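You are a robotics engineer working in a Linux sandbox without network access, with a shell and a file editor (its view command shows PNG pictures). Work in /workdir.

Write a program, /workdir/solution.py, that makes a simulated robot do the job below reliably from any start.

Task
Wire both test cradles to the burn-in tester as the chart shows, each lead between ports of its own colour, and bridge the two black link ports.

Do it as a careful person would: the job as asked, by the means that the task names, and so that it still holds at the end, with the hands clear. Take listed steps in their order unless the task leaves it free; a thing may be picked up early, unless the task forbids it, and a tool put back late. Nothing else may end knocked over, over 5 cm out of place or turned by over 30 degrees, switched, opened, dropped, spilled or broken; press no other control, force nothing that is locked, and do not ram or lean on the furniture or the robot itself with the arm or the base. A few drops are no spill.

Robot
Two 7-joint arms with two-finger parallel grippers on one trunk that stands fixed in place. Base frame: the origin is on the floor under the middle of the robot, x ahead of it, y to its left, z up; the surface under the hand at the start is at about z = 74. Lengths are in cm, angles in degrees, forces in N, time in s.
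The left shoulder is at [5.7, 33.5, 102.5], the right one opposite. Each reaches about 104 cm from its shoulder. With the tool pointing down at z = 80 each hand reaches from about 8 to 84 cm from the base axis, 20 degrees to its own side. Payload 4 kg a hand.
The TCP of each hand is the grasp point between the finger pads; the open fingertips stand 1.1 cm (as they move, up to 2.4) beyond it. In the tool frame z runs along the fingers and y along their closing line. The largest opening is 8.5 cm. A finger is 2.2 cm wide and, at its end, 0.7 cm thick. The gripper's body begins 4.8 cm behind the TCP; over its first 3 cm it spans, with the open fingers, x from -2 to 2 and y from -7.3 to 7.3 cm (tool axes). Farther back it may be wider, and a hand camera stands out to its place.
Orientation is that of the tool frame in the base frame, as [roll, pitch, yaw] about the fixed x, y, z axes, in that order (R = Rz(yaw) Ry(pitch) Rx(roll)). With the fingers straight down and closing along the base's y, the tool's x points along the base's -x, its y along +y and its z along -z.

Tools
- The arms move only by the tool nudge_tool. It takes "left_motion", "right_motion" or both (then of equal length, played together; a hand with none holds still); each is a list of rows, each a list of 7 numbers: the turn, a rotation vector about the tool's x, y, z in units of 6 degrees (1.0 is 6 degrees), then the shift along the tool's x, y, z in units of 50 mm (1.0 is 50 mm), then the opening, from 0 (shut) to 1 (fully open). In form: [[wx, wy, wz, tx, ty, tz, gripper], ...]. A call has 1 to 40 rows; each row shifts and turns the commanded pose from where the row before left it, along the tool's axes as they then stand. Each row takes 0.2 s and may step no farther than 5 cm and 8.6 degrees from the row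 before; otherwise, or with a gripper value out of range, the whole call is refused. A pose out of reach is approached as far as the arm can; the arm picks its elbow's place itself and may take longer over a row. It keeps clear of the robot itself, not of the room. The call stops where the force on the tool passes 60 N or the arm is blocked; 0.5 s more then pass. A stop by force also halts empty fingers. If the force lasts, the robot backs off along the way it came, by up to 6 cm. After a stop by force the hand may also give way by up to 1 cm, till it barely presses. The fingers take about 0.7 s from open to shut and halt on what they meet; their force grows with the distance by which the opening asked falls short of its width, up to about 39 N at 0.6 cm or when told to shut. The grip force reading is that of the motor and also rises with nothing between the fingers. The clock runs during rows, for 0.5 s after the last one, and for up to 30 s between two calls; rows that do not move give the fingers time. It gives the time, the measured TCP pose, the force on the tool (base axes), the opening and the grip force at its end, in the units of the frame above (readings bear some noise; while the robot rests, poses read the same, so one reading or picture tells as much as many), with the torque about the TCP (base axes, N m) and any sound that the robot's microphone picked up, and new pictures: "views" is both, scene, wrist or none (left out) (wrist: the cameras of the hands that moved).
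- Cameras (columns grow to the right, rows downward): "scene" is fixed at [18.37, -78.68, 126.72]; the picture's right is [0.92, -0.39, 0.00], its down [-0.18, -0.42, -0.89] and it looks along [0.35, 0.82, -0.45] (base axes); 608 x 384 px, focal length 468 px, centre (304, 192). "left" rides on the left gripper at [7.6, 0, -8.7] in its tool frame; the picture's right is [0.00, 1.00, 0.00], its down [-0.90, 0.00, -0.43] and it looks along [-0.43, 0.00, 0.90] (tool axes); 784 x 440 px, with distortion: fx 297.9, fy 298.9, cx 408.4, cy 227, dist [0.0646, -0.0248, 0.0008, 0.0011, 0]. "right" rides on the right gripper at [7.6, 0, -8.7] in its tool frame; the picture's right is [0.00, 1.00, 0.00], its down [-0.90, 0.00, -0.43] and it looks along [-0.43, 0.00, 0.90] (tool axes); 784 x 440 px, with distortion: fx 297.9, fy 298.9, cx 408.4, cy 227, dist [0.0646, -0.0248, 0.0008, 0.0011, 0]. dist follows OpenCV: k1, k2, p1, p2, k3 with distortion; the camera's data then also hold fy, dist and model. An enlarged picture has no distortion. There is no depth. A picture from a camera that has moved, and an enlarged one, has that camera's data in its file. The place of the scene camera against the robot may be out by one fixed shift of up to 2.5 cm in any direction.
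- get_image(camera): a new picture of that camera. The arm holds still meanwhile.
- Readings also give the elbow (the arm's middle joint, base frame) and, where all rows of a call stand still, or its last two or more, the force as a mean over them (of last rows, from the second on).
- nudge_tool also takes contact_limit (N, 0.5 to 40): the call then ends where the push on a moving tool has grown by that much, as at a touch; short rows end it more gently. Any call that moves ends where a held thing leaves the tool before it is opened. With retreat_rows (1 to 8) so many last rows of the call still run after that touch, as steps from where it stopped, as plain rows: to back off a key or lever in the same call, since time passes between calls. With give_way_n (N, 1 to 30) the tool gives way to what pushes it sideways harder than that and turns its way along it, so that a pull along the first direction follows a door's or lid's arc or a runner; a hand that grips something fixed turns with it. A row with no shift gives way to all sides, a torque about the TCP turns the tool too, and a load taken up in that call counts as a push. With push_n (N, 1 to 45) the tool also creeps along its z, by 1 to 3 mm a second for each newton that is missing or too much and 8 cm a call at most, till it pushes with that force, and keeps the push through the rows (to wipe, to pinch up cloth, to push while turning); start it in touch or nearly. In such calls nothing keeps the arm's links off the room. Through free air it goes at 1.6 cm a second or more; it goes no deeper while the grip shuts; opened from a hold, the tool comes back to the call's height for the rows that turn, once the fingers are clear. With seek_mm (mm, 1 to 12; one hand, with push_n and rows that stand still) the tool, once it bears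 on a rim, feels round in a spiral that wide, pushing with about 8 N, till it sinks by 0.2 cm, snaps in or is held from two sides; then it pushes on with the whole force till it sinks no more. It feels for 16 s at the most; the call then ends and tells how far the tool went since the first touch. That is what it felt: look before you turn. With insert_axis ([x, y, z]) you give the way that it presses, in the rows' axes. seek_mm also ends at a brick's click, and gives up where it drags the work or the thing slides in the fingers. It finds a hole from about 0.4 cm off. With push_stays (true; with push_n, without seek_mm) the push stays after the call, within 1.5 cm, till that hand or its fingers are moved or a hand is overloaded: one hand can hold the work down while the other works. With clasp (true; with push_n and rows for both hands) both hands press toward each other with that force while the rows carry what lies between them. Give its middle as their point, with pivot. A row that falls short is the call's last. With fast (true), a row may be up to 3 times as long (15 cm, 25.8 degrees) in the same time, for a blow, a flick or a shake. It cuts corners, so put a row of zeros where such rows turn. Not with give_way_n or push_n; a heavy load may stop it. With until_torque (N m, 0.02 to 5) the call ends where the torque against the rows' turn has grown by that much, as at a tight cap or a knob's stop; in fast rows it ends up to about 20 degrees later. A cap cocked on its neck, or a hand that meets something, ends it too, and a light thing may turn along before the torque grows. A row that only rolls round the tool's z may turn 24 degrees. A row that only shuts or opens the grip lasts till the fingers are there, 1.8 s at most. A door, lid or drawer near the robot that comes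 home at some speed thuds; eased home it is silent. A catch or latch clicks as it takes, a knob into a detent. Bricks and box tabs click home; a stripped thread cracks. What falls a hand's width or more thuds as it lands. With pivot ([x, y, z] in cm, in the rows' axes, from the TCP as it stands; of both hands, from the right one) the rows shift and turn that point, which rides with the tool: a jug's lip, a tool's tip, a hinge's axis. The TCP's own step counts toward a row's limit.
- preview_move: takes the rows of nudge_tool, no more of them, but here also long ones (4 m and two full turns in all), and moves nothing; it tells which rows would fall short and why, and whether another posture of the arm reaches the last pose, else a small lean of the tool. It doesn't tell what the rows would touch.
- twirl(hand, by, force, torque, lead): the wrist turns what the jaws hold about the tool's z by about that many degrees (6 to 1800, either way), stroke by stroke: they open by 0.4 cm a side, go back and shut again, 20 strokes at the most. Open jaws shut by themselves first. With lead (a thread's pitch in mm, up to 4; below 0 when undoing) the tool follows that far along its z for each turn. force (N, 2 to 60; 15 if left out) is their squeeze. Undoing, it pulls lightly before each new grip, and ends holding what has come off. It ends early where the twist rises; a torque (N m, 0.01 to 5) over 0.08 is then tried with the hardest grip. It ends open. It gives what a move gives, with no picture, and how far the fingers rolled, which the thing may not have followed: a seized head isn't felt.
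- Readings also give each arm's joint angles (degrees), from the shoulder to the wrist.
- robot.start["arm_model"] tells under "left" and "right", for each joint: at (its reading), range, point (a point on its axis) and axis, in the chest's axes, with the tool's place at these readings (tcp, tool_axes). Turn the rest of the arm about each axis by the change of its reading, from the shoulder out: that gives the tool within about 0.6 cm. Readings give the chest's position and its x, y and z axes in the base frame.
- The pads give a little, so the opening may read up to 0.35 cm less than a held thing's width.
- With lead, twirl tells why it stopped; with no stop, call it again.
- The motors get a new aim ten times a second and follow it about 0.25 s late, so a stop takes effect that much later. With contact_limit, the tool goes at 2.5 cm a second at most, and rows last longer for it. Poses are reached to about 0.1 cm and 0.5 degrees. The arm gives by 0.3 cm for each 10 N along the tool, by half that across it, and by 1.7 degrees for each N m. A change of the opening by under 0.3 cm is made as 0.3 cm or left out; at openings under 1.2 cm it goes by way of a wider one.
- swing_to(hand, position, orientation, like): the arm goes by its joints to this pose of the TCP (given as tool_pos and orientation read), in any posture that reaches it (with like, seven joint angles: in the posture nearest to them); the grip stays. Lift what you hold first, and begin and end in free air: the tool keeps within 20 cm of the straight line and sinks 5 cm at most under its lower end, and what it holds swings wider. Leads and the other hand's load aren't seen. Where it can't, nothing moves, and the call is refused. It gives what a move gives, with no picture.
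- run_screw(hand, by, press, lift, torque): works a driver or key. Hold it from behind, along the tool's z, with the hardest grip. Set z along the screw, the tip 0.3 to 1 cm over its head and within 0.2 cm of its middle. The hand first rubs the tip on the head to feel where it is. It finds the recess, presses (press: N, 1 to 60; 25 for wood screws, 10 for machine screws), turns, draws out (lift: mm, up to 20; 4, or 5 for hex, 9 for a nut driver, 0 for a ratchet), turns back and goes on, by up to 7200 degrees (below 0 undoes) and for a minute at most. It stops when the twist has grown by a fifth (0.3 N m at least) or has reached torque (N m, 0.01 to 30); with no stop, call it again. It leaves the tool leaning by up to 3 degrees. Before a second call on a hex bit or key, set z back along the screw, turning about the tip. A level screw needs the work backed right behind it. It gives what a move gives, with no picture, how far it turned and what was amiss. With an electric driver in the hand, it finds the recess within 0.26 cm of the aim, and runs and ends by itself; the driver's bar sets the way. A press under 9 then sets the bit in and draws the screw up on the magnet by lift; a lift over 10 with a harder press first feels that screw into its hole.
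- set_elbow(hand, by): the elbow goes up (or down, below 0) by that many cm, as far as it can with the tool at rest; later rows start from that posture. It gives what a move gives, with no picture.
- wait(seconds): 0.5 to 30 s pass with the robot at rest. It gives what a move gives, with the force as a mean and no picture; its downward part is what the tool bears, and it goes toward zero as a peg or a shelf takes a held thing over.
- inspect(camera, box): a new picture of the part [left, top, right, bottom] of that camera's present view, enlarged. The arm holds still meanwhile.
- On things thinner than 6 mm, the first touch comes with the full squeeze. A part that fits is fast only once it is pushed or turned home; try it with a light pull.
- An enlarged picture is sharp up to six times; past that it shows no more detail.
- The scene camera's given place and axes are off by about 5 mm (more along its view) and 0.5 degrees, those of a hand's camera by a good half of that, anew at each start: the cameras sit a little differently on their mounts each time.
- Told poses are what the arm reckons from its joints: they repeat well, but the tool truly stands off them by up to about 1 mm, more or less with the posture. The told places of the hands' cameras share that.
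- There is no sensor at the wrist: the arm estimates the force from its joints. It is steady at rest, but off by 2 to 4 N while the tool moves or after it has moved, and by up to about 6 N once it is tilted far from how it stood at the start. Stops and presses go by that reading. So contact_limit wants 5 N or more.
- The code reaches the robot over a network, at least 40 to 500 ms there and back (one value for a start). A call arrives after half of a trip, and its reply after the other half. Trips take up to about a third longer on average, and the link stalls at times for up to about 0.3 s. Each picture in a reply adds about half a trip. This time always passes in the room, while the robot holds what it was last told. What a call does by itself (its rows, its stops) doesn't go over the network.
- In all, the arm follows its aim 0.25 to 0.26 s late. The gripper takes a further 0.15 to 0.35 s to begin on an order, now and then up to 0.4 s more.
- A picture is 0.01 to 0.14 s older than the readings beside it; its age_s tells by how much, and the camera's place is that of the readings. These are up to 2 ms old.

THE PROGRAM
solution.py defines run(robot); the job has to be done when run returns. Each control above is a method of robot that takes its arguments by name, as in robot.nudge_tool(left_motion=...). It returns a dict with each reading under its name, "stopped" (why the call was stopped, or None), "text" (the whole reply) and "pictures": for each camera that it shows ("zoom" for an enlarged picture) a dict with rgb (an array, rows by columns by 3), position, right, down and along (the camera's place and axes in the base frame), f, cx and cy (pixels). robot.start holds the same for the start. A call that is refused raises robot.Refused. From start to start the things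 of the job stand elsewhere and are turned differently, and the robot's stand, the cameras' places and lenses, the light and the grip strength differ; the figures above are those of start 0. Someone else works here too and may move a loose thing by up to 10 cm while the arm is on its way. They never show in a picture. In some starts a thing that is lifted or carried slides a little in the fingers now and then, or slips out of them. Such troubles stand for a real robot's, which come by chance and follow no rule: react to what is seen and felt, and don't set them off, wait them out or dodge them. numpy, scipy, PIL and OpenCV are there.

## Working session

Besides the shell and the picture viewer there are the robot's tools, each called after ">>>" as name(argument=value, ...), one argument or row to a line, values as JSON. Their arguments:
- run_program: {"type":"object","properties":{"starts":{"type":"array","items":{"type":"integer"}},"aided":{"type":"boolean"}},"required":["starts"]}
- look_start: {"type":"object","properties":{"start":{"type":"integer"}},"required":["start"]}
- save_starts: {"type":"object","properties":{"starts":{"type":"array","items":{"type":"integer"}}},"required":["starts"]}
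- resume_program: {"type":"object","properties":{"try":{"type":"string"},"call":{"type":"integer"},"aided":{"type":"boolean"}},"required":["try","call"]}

Start 0 reads:
clock: 0.0
left_tool_pos: [41.95, 18.92, 110.74]
left_orientation: [-179.9, 0.0, 180.0]
left_ft_force: [0.0, 0.0, 0.0]
left_wrist_torque: [0.0, 0.0, 0.0]
left_gripper_width: 8.51
left_gripper_force: 0.1
left_joint angles: [-27.9, 23.9, -74.4, 82.7, 22.9, 90.4, 135.0]
left_elbow: [20.08, 41.6, 141.2]
right_tool_pos: [41.39, -19.96, 107.75]
right_orientation: [180.0, -0.1, -179.9]
right_ft_force: [0.0, 0.0, 0.0]
right_wrist_torque: [0.0, 0.0, 0.0]
right_gripper_width: 8.51
right_gripper_force: 0.0
right_joint angles: [-30.2, 22.1, -71.6, 89.0, 21.0, 84.2, 137.7]
right_elbow: [18.7, -41.49, 141.7]
chest position: [0.0, 0.02, 102.48]
chest axes: [[1.0, -0.0002, 0.0], [0.0002, 1.0, 0.0], [0.0, 0.0, 1.0]]
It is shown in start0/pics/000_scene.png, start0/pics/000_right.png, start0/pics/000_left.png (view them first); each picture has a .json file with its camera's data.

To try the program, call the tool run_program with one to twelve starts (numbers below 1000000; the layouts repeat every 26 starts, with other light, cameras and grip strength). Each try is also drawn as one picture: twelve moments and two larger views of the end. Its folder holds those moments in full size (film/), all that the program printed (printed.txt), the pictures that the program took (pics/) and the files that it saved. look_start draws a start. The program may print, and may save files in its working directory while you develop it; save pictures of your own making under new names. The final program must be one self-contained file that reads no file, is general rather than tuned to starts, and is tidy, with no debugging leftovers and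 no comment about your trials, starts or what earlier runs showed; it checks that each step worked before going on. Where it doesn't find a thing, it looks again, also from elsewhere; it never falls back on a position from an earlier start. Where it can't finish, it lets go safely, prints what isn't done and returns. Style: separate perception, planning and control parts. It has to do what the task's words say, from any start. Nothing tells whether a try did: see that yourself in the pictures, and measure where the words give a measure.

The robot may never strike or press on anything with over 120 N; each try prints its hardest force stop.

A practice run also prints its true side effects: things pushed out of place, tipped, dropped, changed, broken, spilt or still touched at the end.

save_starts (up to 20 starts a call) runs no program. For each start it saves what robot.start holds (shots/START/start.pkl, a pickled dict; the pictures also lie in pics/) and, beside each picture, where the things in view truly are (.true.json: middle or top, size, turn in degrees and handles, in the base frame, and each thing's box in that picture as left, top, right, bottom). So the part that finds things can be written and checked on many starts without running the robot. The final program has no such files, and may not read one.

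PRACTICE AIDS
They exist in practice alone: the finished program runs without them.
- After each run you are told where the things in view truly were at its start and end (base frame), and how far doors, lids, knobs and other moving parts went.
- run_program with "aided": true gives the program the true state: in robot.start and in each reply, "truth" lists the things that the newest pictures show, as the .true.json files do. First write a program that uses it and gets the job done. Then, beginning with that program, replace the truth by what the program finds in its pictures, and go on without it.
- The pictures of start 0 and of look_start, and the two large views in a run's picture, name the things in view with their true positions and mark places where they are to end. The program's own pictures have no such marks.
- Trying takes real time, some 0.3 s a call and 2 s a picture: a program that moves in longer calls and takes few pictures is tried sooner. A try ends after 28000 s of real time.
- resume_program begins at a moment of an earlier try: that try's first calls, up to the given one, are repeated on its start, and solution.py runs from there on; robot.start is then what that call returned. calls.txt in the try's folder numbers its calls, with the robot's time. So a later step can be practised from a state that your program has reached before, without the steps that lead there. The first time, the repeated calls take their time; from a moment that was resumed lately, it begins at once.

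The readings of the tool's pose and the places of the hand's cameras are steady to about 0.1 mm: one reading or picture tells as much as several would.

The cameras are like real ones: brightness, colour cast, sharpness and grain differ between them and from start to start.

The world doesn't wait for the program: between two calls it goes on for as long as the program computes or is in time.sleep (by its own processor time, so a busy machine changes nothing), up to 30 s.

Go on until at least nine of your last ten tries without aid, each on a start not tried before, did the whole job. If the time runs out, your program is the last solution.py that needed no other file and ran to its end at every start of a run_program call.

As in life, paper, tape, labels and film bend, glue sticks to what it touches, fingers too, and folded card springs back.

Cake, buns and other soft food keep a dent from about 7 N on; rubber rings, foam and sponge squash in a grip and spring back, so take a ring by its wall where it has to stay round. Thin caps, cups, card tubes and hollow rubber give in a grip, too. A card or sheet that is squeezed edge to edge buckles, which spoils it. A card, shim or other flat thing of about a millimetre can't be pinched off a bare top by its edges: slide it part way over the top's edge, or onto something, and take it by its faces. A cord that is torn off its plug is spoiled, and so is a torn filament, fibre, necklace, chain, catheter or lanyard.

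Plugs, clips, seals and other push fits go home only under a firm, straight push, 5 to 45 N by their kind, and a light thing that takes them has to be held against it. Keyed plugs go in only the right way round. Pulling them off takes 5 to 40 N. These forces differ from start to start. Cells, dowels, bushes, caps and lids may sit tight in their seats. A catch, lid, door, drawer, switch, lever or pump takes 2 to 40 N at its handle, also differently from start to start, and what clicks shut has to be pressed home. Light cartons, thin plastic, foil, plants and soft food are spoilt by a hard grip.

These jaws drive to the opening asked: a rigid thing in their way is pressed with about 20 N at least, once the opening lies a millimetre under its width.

```bash
cd /workdir; ls -laR . | head -50; for f in start0/pics/*.json; do echo $f; cat $f; echo; done; nproc; free -g; python3 -c "import cv2, numpy, scipy, PIL; print(cv2.__version__, numpy.__version__, scipy.__version__, PIL.__version__)"; python3 --version
```

```text
.:
total 16
drwxr-xr-x  4 agent agent 4096 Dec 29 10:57 .
drwxr-xr-x 22 root  root  4096 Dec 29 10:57 ..
drwxr-xr-x  2 agent agent 4096 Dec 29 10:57 pics
drwxr-xr-x  3 agent agent 4096 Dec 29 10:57 start0

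./pics:
total 8
drwxr-xr-x 2 agent agent 4096 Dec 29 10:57 .
drwxr-xr-x 4 agent agent 4096 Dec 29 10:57 ..

./start0:
total 12
drwxr-xr-x 3 agent agent 4096 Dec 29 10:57 .
drwxr-xr-x 4 agent agent 4096 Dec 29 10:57 ..
drwxr-xr-x 2 agent agent 4096 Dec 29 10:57 pics

./start0/pics:
total 1324
drwxr-xr-x 2 agent agent   4096 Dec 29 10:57 .
drwxr-xr-x 3 agent agent   4096 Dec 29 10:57 ..
-rw-r--r-- 1 agent agent    272 Jan  1  1970 000_left.json
-rw-r--r-- 1 agent agent 420848 Jan  1  1970 000_left.png
-rw-r--r-- 1 agent agent    270 Jan  1  1970 000_right.json
-rw-r--r-- 1 agent agent 539822 Jan  1  1970 000_right.png
-rw-r--r-- 1 agent agent    197 Jan  1  1970 000_scene.json
-rw-r--r-- 1 agent agent 369566 Jan  1  1970 000_scene.png
start0/pics/000_left.json
{"position": [34.37, 18.87, 119.42], "right": [-0.0009, 1.0, -0.002], "down": [0.9021, 0.0016, 0.4316], "along": [0.4317, -0.0014, -0.9021], "f": 297.9, "cx": 408.4, "cy": 227.0, "fy": 298.9, "dist": [0.0646, -0.0248, 0.0008, 0.0011, 0], "model": "radial", "age_s": 0.087}
start0/pics/000_right.json
{"position": [33.78, -19.97, 116.45], "right": [-0.0018, 1.0, 0.0006], "down": [0.9027, 0.0013, 0.4303], "along": [0.4303, 0.0013, -0.9027], "f": 297.9, "cx": 408.4, "cy": 227.0, "fy": 298.9, "dist": [0.0646, -0.0248, 0.0008, 0.0011, 0], "model": "radial", "age_s": 0.1}
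start0/pics/000_scene.json
{"position": [18.37, -78.68, 126.72], "right": [0.9201, -0.3918, 0.0], "down": [-0.1769, -0.4154, -0.8923], "along": [0.3496, 0.8209, -0.4515], "f": 467.7, "cx": 304.0, "cy": 192.0, "age_s": 0.084}
2
               total        used        free      shared  buff/cache   available
Mem:               3           0           3           0           0           3
Swap:              0           0           0
4.12.0 2.3.5 1.16.1 12.3.0
Python 3.13.15
```

View /workdir/start0/pics/000_scene.png

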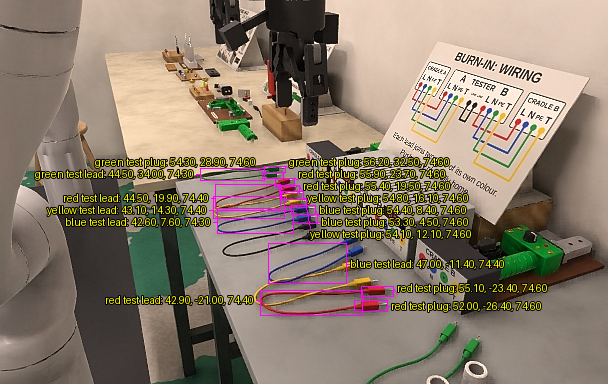

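View /workdir/start0/pics/000_right.png

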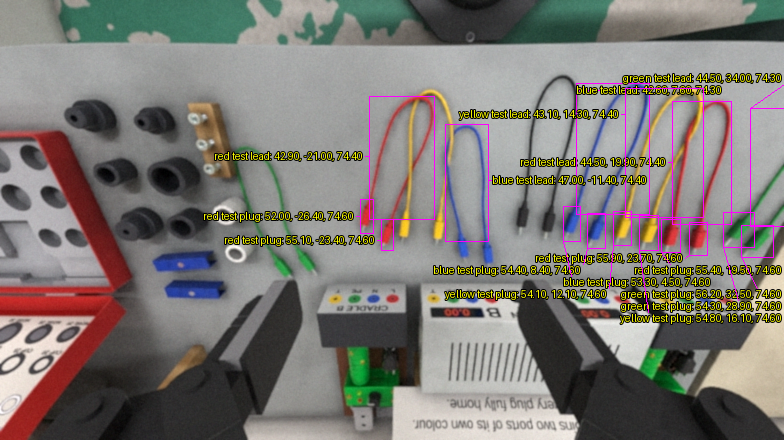

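View /workdir/start0/pics/000_left.png

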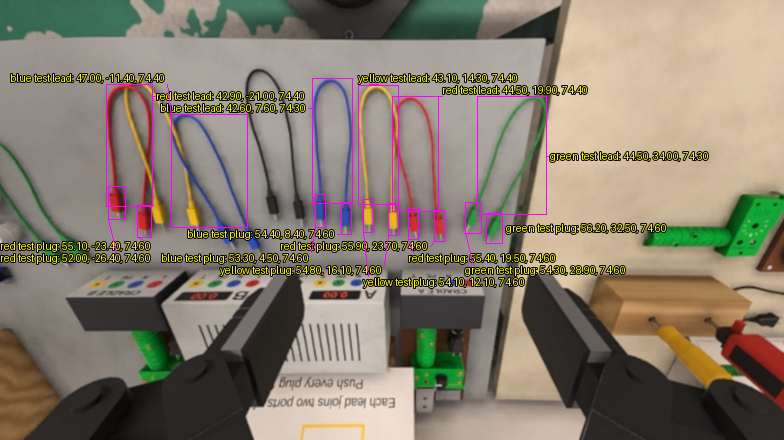

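>>> save_starts(
  starts=[0,1,2,3,4,5,6,7,8,9,10,11,12],
)

```text
shots/0: start.pkl, pics/000_scene.true.json, pics/000_right.true.json, pics/000_left.true.json
shots/1: start.pkl, pics/000_scene.true.json, pics/000_right.true.json, pics/000_left.true.json
shots/2: start.pkl, pics/000_scene.true.json, pics/000_right.true.json, pics/000_left.true.json
shots/3: start.pkl, pics/000_scene.true.json, pics/000_right.true.json, pics/000_left.true.json
shots/4: start.pkl, pics/000_scene.true.json, pics/000_right.true.json, pics/000_left.true.json
shots/5: start.pkl, pics/000_scene.true.json, pics/000_right.true.json, pics/000_left.true.json
shots/6: start.pkl, pics/000_scene.true.json, pics/000_right.true.json, pics/000_left.true.json
shots/7: start.pkl, pics/000_scene.true.json, pics/000_right.true.json, pics/000_left.true.json
shots/8: start.pkl, pics/000_scene.true.json, pics/000_right.true.json, pics/000_left.true.json
shots/9: start.pkl, pics/000_scene.true.json, pics/000_right.true.json, pics/000_left.true.json
shots/10: start.pkl, pics/000_scene.true.json, pics/000_right.true.json, pics/000_left.true.json
shots/11: start.pkl, pics/000_scene.true.json, pics/000_right.true.json, pics/000_left.true.json
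shots/12: start.pkl, pics/000_scene.true.json, pics/000_right.true.json, pics/000_left.true.json
```

```bash
cd /workdir; ls -la shots/0 shots/0/pics; for f in shots/0/pics/*.true.json; do echo $f; cat $f; echo; done; python3 -c "
import pickle
d=pickle.load(open('shots/0/start.pkl','rb'))
for k,v in d.items():
    if k=='pictures':
        for c,p in v.items(): print(c,{a:(b if a!='rgb' else b.shape) for a,b in p.items()})
    else: print(k,':',v)
"
```

```text
shots/0:
total 2724
drwxr-xr-x  3 agent agent    4096 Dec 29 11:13 .
drwxr-xr-x 15 agent agent    4096 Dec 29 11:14 ..
drwxr-xr-x  2 agent agent    4096 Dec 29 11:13 pics
-rw-r--r--  1 agent agent 2775070 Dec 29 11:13 start.pkl

shots/0/pics:
total 1332
drwxr-xr-x 2 agent agent   4096 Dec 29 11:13 .
drwxr-xr-x 3 agent agent   4096 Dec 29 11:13 ..
-rw-r--r-- 1 agent agent    272 Jan  1  1970 000_left.json
-rw-r--r-- 1 agent agent 417205 Jan  1  1970 000_left.png
-rw-r--r-- 1 agent agent   2863 Jan  1  1970 000_left.true.json
-rw-r--r-- 1 agent agent    270 Jan  1  1970 000_right.json
-rw-r--r-- 1 agent agent 543029 Jan  1  1970 000_right.png
-rw-r--r-- 1 agent agent   2865 Jan  1  1970 000_right.true.json
-rw-r--r-- 1 agent agent    197 Jan  1  1970 000_scene.json
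-rw-r--r-- 1 agent agent 366186 Jan  1  1970 000_scene.png
-rw-r--r-- 1 agent agent   2868 Jan  1  1970 000_scene.true.json
shots/0/pics/000_left.true.json
{"time_s": 0.0, "things": [{"name": "red test lead", "centre": [44.5, 19.9, 74.4], "corners": [[52.7, 19.1, 74.6], [53.2, 23.2, 74.6], [37.0, 19.8, 74.2], [37.8, 17.2, 74.2]], "top_z": 74.7, "box": [392, 96, 438, 211]}, {"name": "red test plug", "centre": [55.9, 23.7, 74.6], "size": [1.3, 1.3, 5.5], "yaw": -80.0, "tilt": 90, "foot_top_z": [74.0, 75.3], "box": [434, 210, 444, 241]}, {"name": "red test plug", "centre": [55.4, 19.5, 74.6], "size": [1.3, 1.3, 5.5], "yaw": -82.0, "tilt": 90, "foot_top_z": [74.0, 75.3], "box": [408, 208, 418, 239]}, {"name": "blue test lead", "centre": [42.6, 7.6, 74.3], "corners": [[51.7, 8.7, 74.6], [35.1, 9.4, 74.2], [34.9, 7.2, 74.2], [50.5, 4.8, 74.6]], "top_z": 74.6, "box": [312, 78, 352, 203]}, {"name": "blue test plug", "centre": [54.4, 8.4, 74.6], "size": [1.3, 1.3, 5.5], "yaw": -96.0, "tilt": 90, "foot_top_z": [74.0, 75.3], "box": [341, 202, 351, 234]}, {"name": "blue test plug", "centre": [53.3, 4.5, 74.6], "size": [1.3, 1.3, 5.5], "yaw": -96.0, "tilt": 90, "foot_top_z": [74.0, 75.3], "box": [315, 194, 325, 227]}, {"name": "green test lead", "centre": [44.5, 34.0, 74.3], "corners": [[53.6, 33.3, 74.6], [37.5, 37.1, 74.2], [36.9, 35.0, 74.2], [51.7, 29.7, 74.6]], "top_z": 74.6, "box": [477, 96, 546, 214]}, {"name": "green test plug", "centre": [56.2, 32.5, 74.6], "size": [1.3, 1.3, 5.5], "yaw": -107.0, "tilt": 90, "foot_top_z": [74.0, 75.3], "box": [486, 213, 502, 243]}, {"name": "green test plug", "centre": [54.3, 28.9, 74.6], "size": [1.3, 1.3, 5.5], "yaw": -107.0, "tilt": 90, "foot_top_z": [74.0, 75.3], "box": [465, 202, 481, 233]}, {"name": "yellow test lead", "centre": [43.1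, 14.3, 74.4], "corners": [[52.1, 16.1, 74.6], [35.6, 15.4, 74.8], [35.6, 13.3, 74.6], [51.3, 12.1, 74.7]], "top_z": 74.8, "box": [358, 85, 398, 204]}, {"name": "yellow test plug", "centre": [54.8, 16.1, 74.6], "size": [1.3, 1.3, 5.5], "yaw": -89.0, "tilt": 90, "foot_top_z": [74.0, 75.3], "box": [388, 203, 398, 235]}, {"name": "yellow test plug", "centre": [54.1, 12.1, 74.6], "size": [1.3, 1.3, 5.5], "yaw": -90.0, "tilt": 90, "foot_top_z": [74.0, 75.3], "box": [363, 199, 373, 232]}, {"name": "red test lead", "centre": [42.9, -21.0, 74.4], "corners": [[52.4, -22.5, 74.6], [36.7, -17.0, 74.5], [35.8, -19.5, 74.6], [49.4, -25.6, 74.6]], "top_z": 74.6, "box": [106, 84, 152, 206]}, {"name": "red test plug", "centre": [55.1, -23.4, 74.6], "size": [1.3, 1.3, 5.5], "yaw": -108.0, "tilt": 90, "foot_top_z": [74.0, 75.3], "box": [137, 205, 151, 237]}, {"name": "red test plug", "centre": [52.0, -26.4, 74.6], "size": [1.3, 1.3, 5.5], "yaw": -106.0, "tilt": 90, "foot_top_z": [74.0, 75.3], "box": [108, 186, 125, 219]}, {"name": "blue test lead", "centre": [47.0, -11.4, 74.4], "corners": [[54.9, -11.9, 74.6], [56.0, -7.8, 74.6], [39.5, -11.1, 74.2], [40.1, -14.0, 74.2]], "top_z": 74.6, "box": [171, 114, 247, 227]}]}
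shots/0/pics/000_right.true.json
{"time_s": 0.0, "things": [{"name": "red test lead", "centre": [44.5, 19.9, 74.4], "corners": [[52.7, 19.1, 74.6], [53.2, 23.2, 74.6], [37.0, 19.8, 74.2], [37.8, 17.2, 74.2]], "top_z": 74.7, "box": [672, 101, 731, 224]}, {"name": "red test plug", "centre": [55.9, 23.7, 74.6], "size": [1.3, 1.3, 5.5], "yaw": -80.0, "tilt": 90, "foot_top_z": [74.0, 75.3], "box": [689, 222, 707, 255]}, {"name": "red test plug", "centre": [55.4, 19.5, 74.6], "size": [1.3, 1.3, 5.5], "yaw": -82.0, "tilt": 90, "foot_top_z": [74.0, 75.3], "box": [661, 219, 680, 252]}, {"name": "blue test lead", "centre": [42.6, 7.6, 74.3], "corners": [[51.7, 8.7, 74.6], [35.1, 9.4, 74.2], [34.9, 7.2, 74.2], [50.5, 4.8, 74.6]], "top_z": 74.6, "box": [576, 83, 649, 214]}, {"name": "blue test plug", "centre": [54.4, 8.4, 74.6], "size": [1.3, 1.3, 5.5], "yaw": -96.0, "tilt": 90, "foot_top_z": [74.0, 75.3], "box": [587, 213, 605, 248]}, {"name": "blue test plug", "centre": [53.3, 4.5, 74.6], "size": [1.3, 1.3, 5.5], "yaw": -96.0, "tilt": 90, "foot_top_z": [74.0, 75.3], "box": [563, 206, 580, 241]}, {"name": "green test lead", "centre": [44.5, 34.0, 74.3], "corners": [[53.6, 33.3, 74.6], [37.5, 37.1, 74.2], [36.9, 35.0, 74.2], [51.7, 29.7, 74.6]], "top_z": 74.6, "box": [750, 108, 833, 226]}, {"name": "green test plug", "centre": [56.2, 32.5, 74.6], "size": [1.3, 1.3, 5.5], "yaw": -107.0, "tilt": 90, "foot_top_z": [74.0, 75.3], "box": [741, 225, 773, 257]}, {"name": "green test plug", "centre": [54.3, 28.9, 74.6], "size": [1.3, 1.3, 5.5], "yaw": -107.0, "tilt": 90, "foot_top_z": [74.0, 75.3], "box": [723, 212, 754, 247]}, {"name": "yellow test lead", "centre": [43.1, 14.3, 74.4], "corners": [[52.1, 16.1, 74.6], [35.6, 15.4, 74.8], [35.6, 13.3, 74.6], [51.3, 12.1, 74.7]], "top_z": 74.8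, "box": [625, 88, 703, 217]}, {"name": "yellow test plug", "centre": [54.8, 16.1, 74.6], "size": [1.3, 1.3, 5.5], "yaw": -89.0, "tilt": 90, "foot_top_z": [74.0, 75.3], "box": [639, 215, 658, 250]}, {"name": "yellow test plug", "centre": [54.1, 12.1, 74.6], "size": [1.3, 1.3, 5.5], "yaw": -90.0, "tilt": 90, "foot_top_z": [74.0, 75.3], "box": [613, 211, 631, 245]}, {"name": "red test lead", "centre": [42.9, -21.0, 74.4], "corners": [[52.4, -22.5, 74.6], [36.7, -17.0, 74.5], [35.8, -19.5, 74.6], [49.4, -25.6, 74.6]], "top_z": 74.6, "box": [369, 96, 434, 219]}, {"name": "red test plug", "centre": [55.1, -23.4, 74.6], "size": [1.3, 1.3, 5.5], "yaw": -108.0, "tilt": 90, "foot_top_z": [74.0, 75.3], "box": [381, 219, 393, 250]}, {"name": "red test plug", "centre": [52.0, -26.4, 74.6], "size": [1.3, 1.3, 5.5], "yaw": -106.0, "tilt": 90, "foot_top_z": [74.0, 75.3], "box": [360, 199, 373, 233]}, {"name": "blue test lead", "centre": [47.0, -11.4, 74.4], "corners": [[54.9, -11.9, 74.6], [56.0, -7.8, 74.6], [39.5, -11.1, 74.2], [40.1, -14.0, 74.2]], "top_z": 74.6, "box": [445, 124, 488, 241]}]}
shots/0/pics/000_scene.true.json
{"time_s": 0.0, "things": [{"name": "red test lead", "centre": [44.5, 19.9, 74.4], "corners": [[52.7, 19.1, 74.6], [53.2, 23.2, 74.6], [37.0, 19.8, 74.2], [37.8, 17.2, 74.2]], "top_z": 74.7, "box": [215, 184, 280, 208]}, {"name": "red test plug", "centre": [55.9, 23.7, 74.6], "size": [1.3, 1.3, 5.5], "yaw": -80.0, "tilt": 90, "foot_top_z": [74.0, 75.3], "box": [275, 178, 294, 186]}, {"name": "red test plug", "centre": [55.4, 19.5, 74.6], "size": [1.3, 1.3, 5.5], "yaw": -82.0, "tilt": 90, "foot_top_z": [74.0, 75.3], "box": [279, 185, 299, 193]}, {"name": "blue test lead", "centre": [42.6, 7.6, 74.3], "corners": [[51.7, 8.7, 74.6], [35.1, 9.4, 74.2], [34.9, 7.2,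 74.2], [50.5, 4.8, 74.6]], "top_z": 74.6, "box": [217, 210, 293, 233]}, {"name": "blue test plug", "centre": [54.4, 8.4, 74.6], "size": [1.3, 1.3, 5.5], "yaw": -96.0, "tilt": 90, "foot_top_z": [74.0, 75.3], "box": [291, 205, 315, 214]}, {"name": "blue test plug", "centre": [53.3, 4.5, 74.6], "size": [1.3, 1.3, 5.5], "yaw": -96.0, "tilt": 90, "foot_top_z": [74.0, 75.3], "box": [293, 214, 317, 223]}, {"name": "green test lead", "centre": [44.5, 34.0, 74.3], "corners": [[53.6, 33.3, 74.6], [37.5, 37.1, 74.2], [36.9, 35.0, 74.2], [51.7, 29.7, 74.6]], "top_z": 74.6, "box": [200, 168, 264, 180]}, {"name": "green test plug", "centre": [56.2, 32.5, 74.6], "size": [1.3, 1.3, 5.5], "yaw": -107.0, "tilt": 90, "foot_top_z": [74.0, 75.3], "box": [264, 166, 285, 172]}, {"name": "green test plug", "centre": [54.3, 28.9, 74.6], "size": [1.3, 1.3, 5.5], "yaw": -107.0, "tilt": 90, "foot_top_z": [74.0, 75.3], "box": [262, 172, 283, 178]}, {"name": "yellow test lead", "centre": [43.1, 14.3, 74.4], "corners": [[52.1, 16.1, 74.6], [35.6, 15.4, 74.8], [35.6, 13.3, 74.6], [51.3, 12.1, 74.7]], "top_z": 74.8, "box": [213, 196, 284, 218]}, {"name": "yellow test plug", "centre": [54.8, 16.1, 74.6], "size": [1.3, 1.3, 5.5], "yaw": -89.0, "tilt": 90, "foot_top_z": [74.0, 75.3], "box": [281, 191, 303, 199]}, {"name": "yellow test plug", "centre": [54.1, 12.1, 74.6], "size": [1.3, 1.3, 5.5], "yaw": -90.0, "tilt": 90, "foot_top_z": [74.0, 75.3], "box": [284, 199, 306, 207]}, {"name": "red test lead", "centre": [42.9, -21.0, 74.4], "corners": [[52.4, -22.5, 74.6], [36.7, -17.0, 74.5], [35.8, -19.5, 74.6], [49.4, -25.6, 74.6]], "top_z": 74.6, "box": [260, 290, 362, 315]}, {"name": "red test plug", "centre": [55.1, -23.4, 74.6], "size": [1.3, 1.3, 5.5], "yaw": -108.0, "tilt": 90, "foot_top_z": [74.0, 75.3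], "box": [361, 286, 393, 296]}, {"name": "red test plug", "centre": [52.0, -26.4, 74.6], "size": [1.3, 1.3, 5.5], "yaw": -106.0, "tilt": 90, "foot_top_z": [74.0, 75.3], "box": [354, 300, 387, 311]}, {"name": "blue test lead", "centre": [47.0, -11.4, 74.4], "corners": [[54.9, -11.9, 74.6], [56.0, -7.8, 74.6], [39.5, -11.1, 74.2], [40.1, -14.0, 74.2]], "top_z": 74.6, "box": [268, 243, 346, 283]}]}
stopped : None
text : clock: 0.0
left_tool_pos: [41.95, 18.92, 110.74]
left_orientation: [-179.9, 0.0, 180.0]
left_ft_force: [0.0, 0.0, 0.0]
left_wrist_torque: [0.0, 0.0, 0.0]
left_gripper_width: 8.51
left_gripper_force: 0.1
left_joint angles: [-27.9, 23.9, -74.4, 82.7, 22.9, 90.4, 135.0]
left_elbow: [20.08, 41.6, 141.2]
right_tool_pos: [41.39, -19.96, 107.75]
right_orientation: [180.0, -0.1, -179.9]
right_ft_force: [0.0, 0.0, 0.0]
right_wrist_torque: [0.0, 0.0, 0.0]
right_gripper_width: 8.51
right_gripper_force: 0.0
right_joint angles: [-30.2, 22.1, -71.6, 89.0, 21.0, 84.2, 137.7]
right_elbow: [18.7, -41.49, 141.7]
chest position: [0.0, 0.02, 102.48]
chest axes: [[1.0, -0.0002, 0.0], [0.0002, 1.0, 0.0], [0.0, 0.0, 1.0]]
clock : 0.0
left_tool_pos : [41.95, 18.92, 110.74]
left_orientation : [-179.9, 0.0, 180.0]
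left_ft_force : [0.0, 0.0, 0.0]
left_wrist_torque : [0.0, 0.0, 0.0]
left_gripper_width : 8.51
left_gripper_force : 0.1
left_joint angles : [-27.9, 23.9, -74.4, 82.7, 22.9, 90.4, 135.0]
left_elbow : [20.08, 41.6, 141.2]
right_tool_pos : [41.39, -19.96, 107.75]
right_orientation : [180.0, -0.1, -179.9]
right_ft_force : [0.0, 0.0, 0.0]
right_wrist_torque : [0.0, 0.0, 0.0]
right_gripper_width : 8.51
right_gripper_force : 0.0
right_joint angles : [-30.2, 22.1, -71.6, 89.0, 21.0, 84.2, 137.7]
right_elbow : [18.7, -41.49, 141.7]
chest position : [0.0, 0.02, 102.48]
chest axes : [[1.0, -0.0002, 0.0], [0.0002, 1.0, 0.0], [0.0, 0.0, 1.0]]
scene {'position': array([ 18.37, -78.68, 126.72]), 'right': array([ 0.9201, -0.3918,  0.    ]), 'down': array([-0.1769, -0.4154, -0.8923]), 'along': array([ 0.3496,  0.8209, -0.4515]), 'f': 467.7, 'cx': 304.0, 'cy': 192.0, 'age_s': 0.084, 'rgb': (384, 608, 3)}
right {'position': array([ 33.78, -19.97, 116.45]), 'right': array([-1.8e-03,  1.0e+00,  6.0e-04]), 'down': array([0.9027, 0.0013, 0.4303]), 'along': array([ 0.4303,  0.0013, -0.9027]), 'f': 297.9, 'cx': 408.4, 'cy': 227.0, 'fy': 298.9, 'dist': array([ 0.0646, -0.0248,  0.0008,  0.0011,  0.    ]), 'model': 'radial', 'age_s': 0.1, 'rgb': (440, 784, 3)}
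left {'position': array([ 34.37,  18.87, 119.42]), 'right': array([-9.e-04,  1.e+00, -2.e-03]), 'down': array([0.9021, 0.0016, 0.4316]), 'along': array([ 0.4317, -0.0014, -0.9021]), 'f': 297.9, 'cx': 408.4, 'cy': 227.0, 'fy': 298.9, 'dist': array([ 0.0646, -0.0248,  0.0008,  0.0011,  0.    ]), 'model': 'radial', 'age_s': 0.087, 'rgb': (440, 784, 3)}
arm_model : {'left': {'at': [-27.9, 23.93, -74.39, 82.72, 22.93, 90.36, 135.03], 'range': [[-175.0, 175.0], [-126.0, 126.0], [-175.0, 175.0], [2.0, 145.0], [-175.0, 175.0], [-117.0, 117.0], [-175.0, 175.0]], 'point': [[6.0, 33.0, -12.84], [5.75, 33.47, 0.0], [12.99, 38.03, 19.23], [20.12, 41.61, 38.71], [34.46, 26.48, 39.11], [41.95, 18.99, 39.19], [41.94, 18.95, 22.45]], 'axis': [[0.0, 0.0, -1.0], [-0.468, 0.8837, 0.0], [0.3585, 0.1898, 0.914], [0.6521, 0.6497, -0.3907], [0.7081, -0.7061, 0.0075], [0.7061, 0.7081, -0.0011], [0.0001, -0.0017, -1.0]], 'slides': [False, False, False, False, False, False, False], 'tcp': [41.94, 18.92, 8.24], 'tool_axes': [[-1.0, -0.0009, -0.0001], [-0.0009, 1.0, -0.0017], [0.0001, -0.0017, -1.0]]}, 'right': {'at': [-30.19, 22.12, -71.64, 88.99, 20.97, 84.15, 137.74], 'range': [[-175.0, 175.0], [-126.0, 126.0], [-175.0, 175.0], [2.0, 145.0], [-175.0, 175.0], [-117.0, 117.0], [-175.0, 175.0]], 'point': [[6.0, -33.0, -12.84], [5.73, -33.46, 0.0], [12.26, -38.0, 19.49], [18.72, -41.53, 39.21], [33.66, -27.1, 37.3], [41.43, -19.99, 36.22], [41.4, -19.97, 19.47]], 'axis': [[0.0, 0.0, 1.0], [0.5029, 0.8643, 0.0], [-0.3255, 0.1894, -0.9264], [-0.6016, 0.7144, 0.3574], [-0.7351, -0.6702, 0.1023], [-0.6736, 0.7391, 0.0014], [0.0012, -0.0008, 1.0]], 'slides': [False, False, False, False, False, False, False], 'tcp': [41.38, -19.96, 5.27], 'tool_axes': [[-1.0, -0.0015, 0.0012], [-0.0015, 1.0, 0.0008], [-0.0012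, 0.0008, -1.0]]}}
```

>>> save_starts(
  starts=[13,14,15,16,17,18,19,20,21,22,23,24,25],
)

```text
shots/13: start.pkl, pics/000_scene.true.json, pics/000_right.true.json, pics/000_left.true.json
shots/14: start.pkl, pics/000_scene.true.json, pics/000_right.true.json, pics/000_left.true.json
shots/15: start.pkl, pics/000_scene.true.json, pics/000_right.true.json, pics/000_left.true.json
shots/16: start.pkl, pics/000_scene.true.json, pics/000_right.true.json, pics/000_left.true.json
shots/17: start.pkl, pics/000_scene.true.json, pics/000_right.true.json, pics/000_left.true.json
shots/18: start.pkl, pics/000_scene.true.json, pics/000_right.true.json, pics/000_left.true.json
shots/19: start.pkl, pics/000_scene.true.json, pics/000_right.true.json, pics/000_left.true.json
shots/20: start.pkl, pics/000_scene.true.json, pics/000_right.true.json, pics/000_left.true.json
shots/21: start.pkl, pics/000_scene.true.json, pics/000_right.true.json, pics/000_left.true.json
shots/22: start.pkl, pics/000_scene.true.json, pics/000_right.true.json, pics/000_left.true.json
shots/23: start.pkl, pics/000_scene.true.json, pics/000_right.true.json, pics/000_left.true.json
shots/24: start.pkl, pics/000_scene.true.json, pics/000_right.true.json, pics/000_left.true.json
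shots/25: start.pkl, pics/000_scene.true.json, pics/000_right.true.json, pics/000_left.true.json
```

```bash
cd /workdir; mkdir -p dev view; cat > dev/montage.py <<'E'
import sys, cv2, numpy as np
def montage(files, cols, out, scale=1.0, labels=None):
    ims=[cv2.imread(f) if isinstance(f,str) else f for f in files]
    h=max(i.shape[0] for i in ims); w=max(i.shape[1] for i in ims)
    rows=(len(ims)+cols-1)//cols
    M=np.zeros((rows*h,cols*w,3),np.uint8)
    for k,i in enumerate(ims):
        i=i.copy()
        if labels: cv2.putText(i,str(labels[k]),(5,22),0,0.7,(0,255,255),2)
        M[(k//cols)*h:(k//cols)*h+i.shape[0],(k%cols)*w:(k%cols)*w+i.shape[1]]=i
    if scale!=1: M=cv2.resize(M,None,fx=scale,fy=scale,interpolation=cv2.INTER_AREA if scale<1 else cv2.INTER_CUBIC)
    cv2.imwrite(out,M)
if __name__=='__main__':
    out,cols,scale=sys.argv[1],int(sys.argv[2]),float(sys.argv[3])
    montage(sys.argv[4:],cols,out,scale,[f.split('/')[-3]+'/'+f.split('/')[-1][:-4] if f.count('/')>=2 else f for f in sys.argv[4:]])
E
python3 dev/montage.py view/m1.png 3 1 shots/{0,1,2,3,4,5,6,7,8}/pics/000_scene.png; python3 dev/montage.py view/m2.png 2 1 shots/{1,2,3}/pics/000_{right,left}.png
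```

```text
(no output)
```

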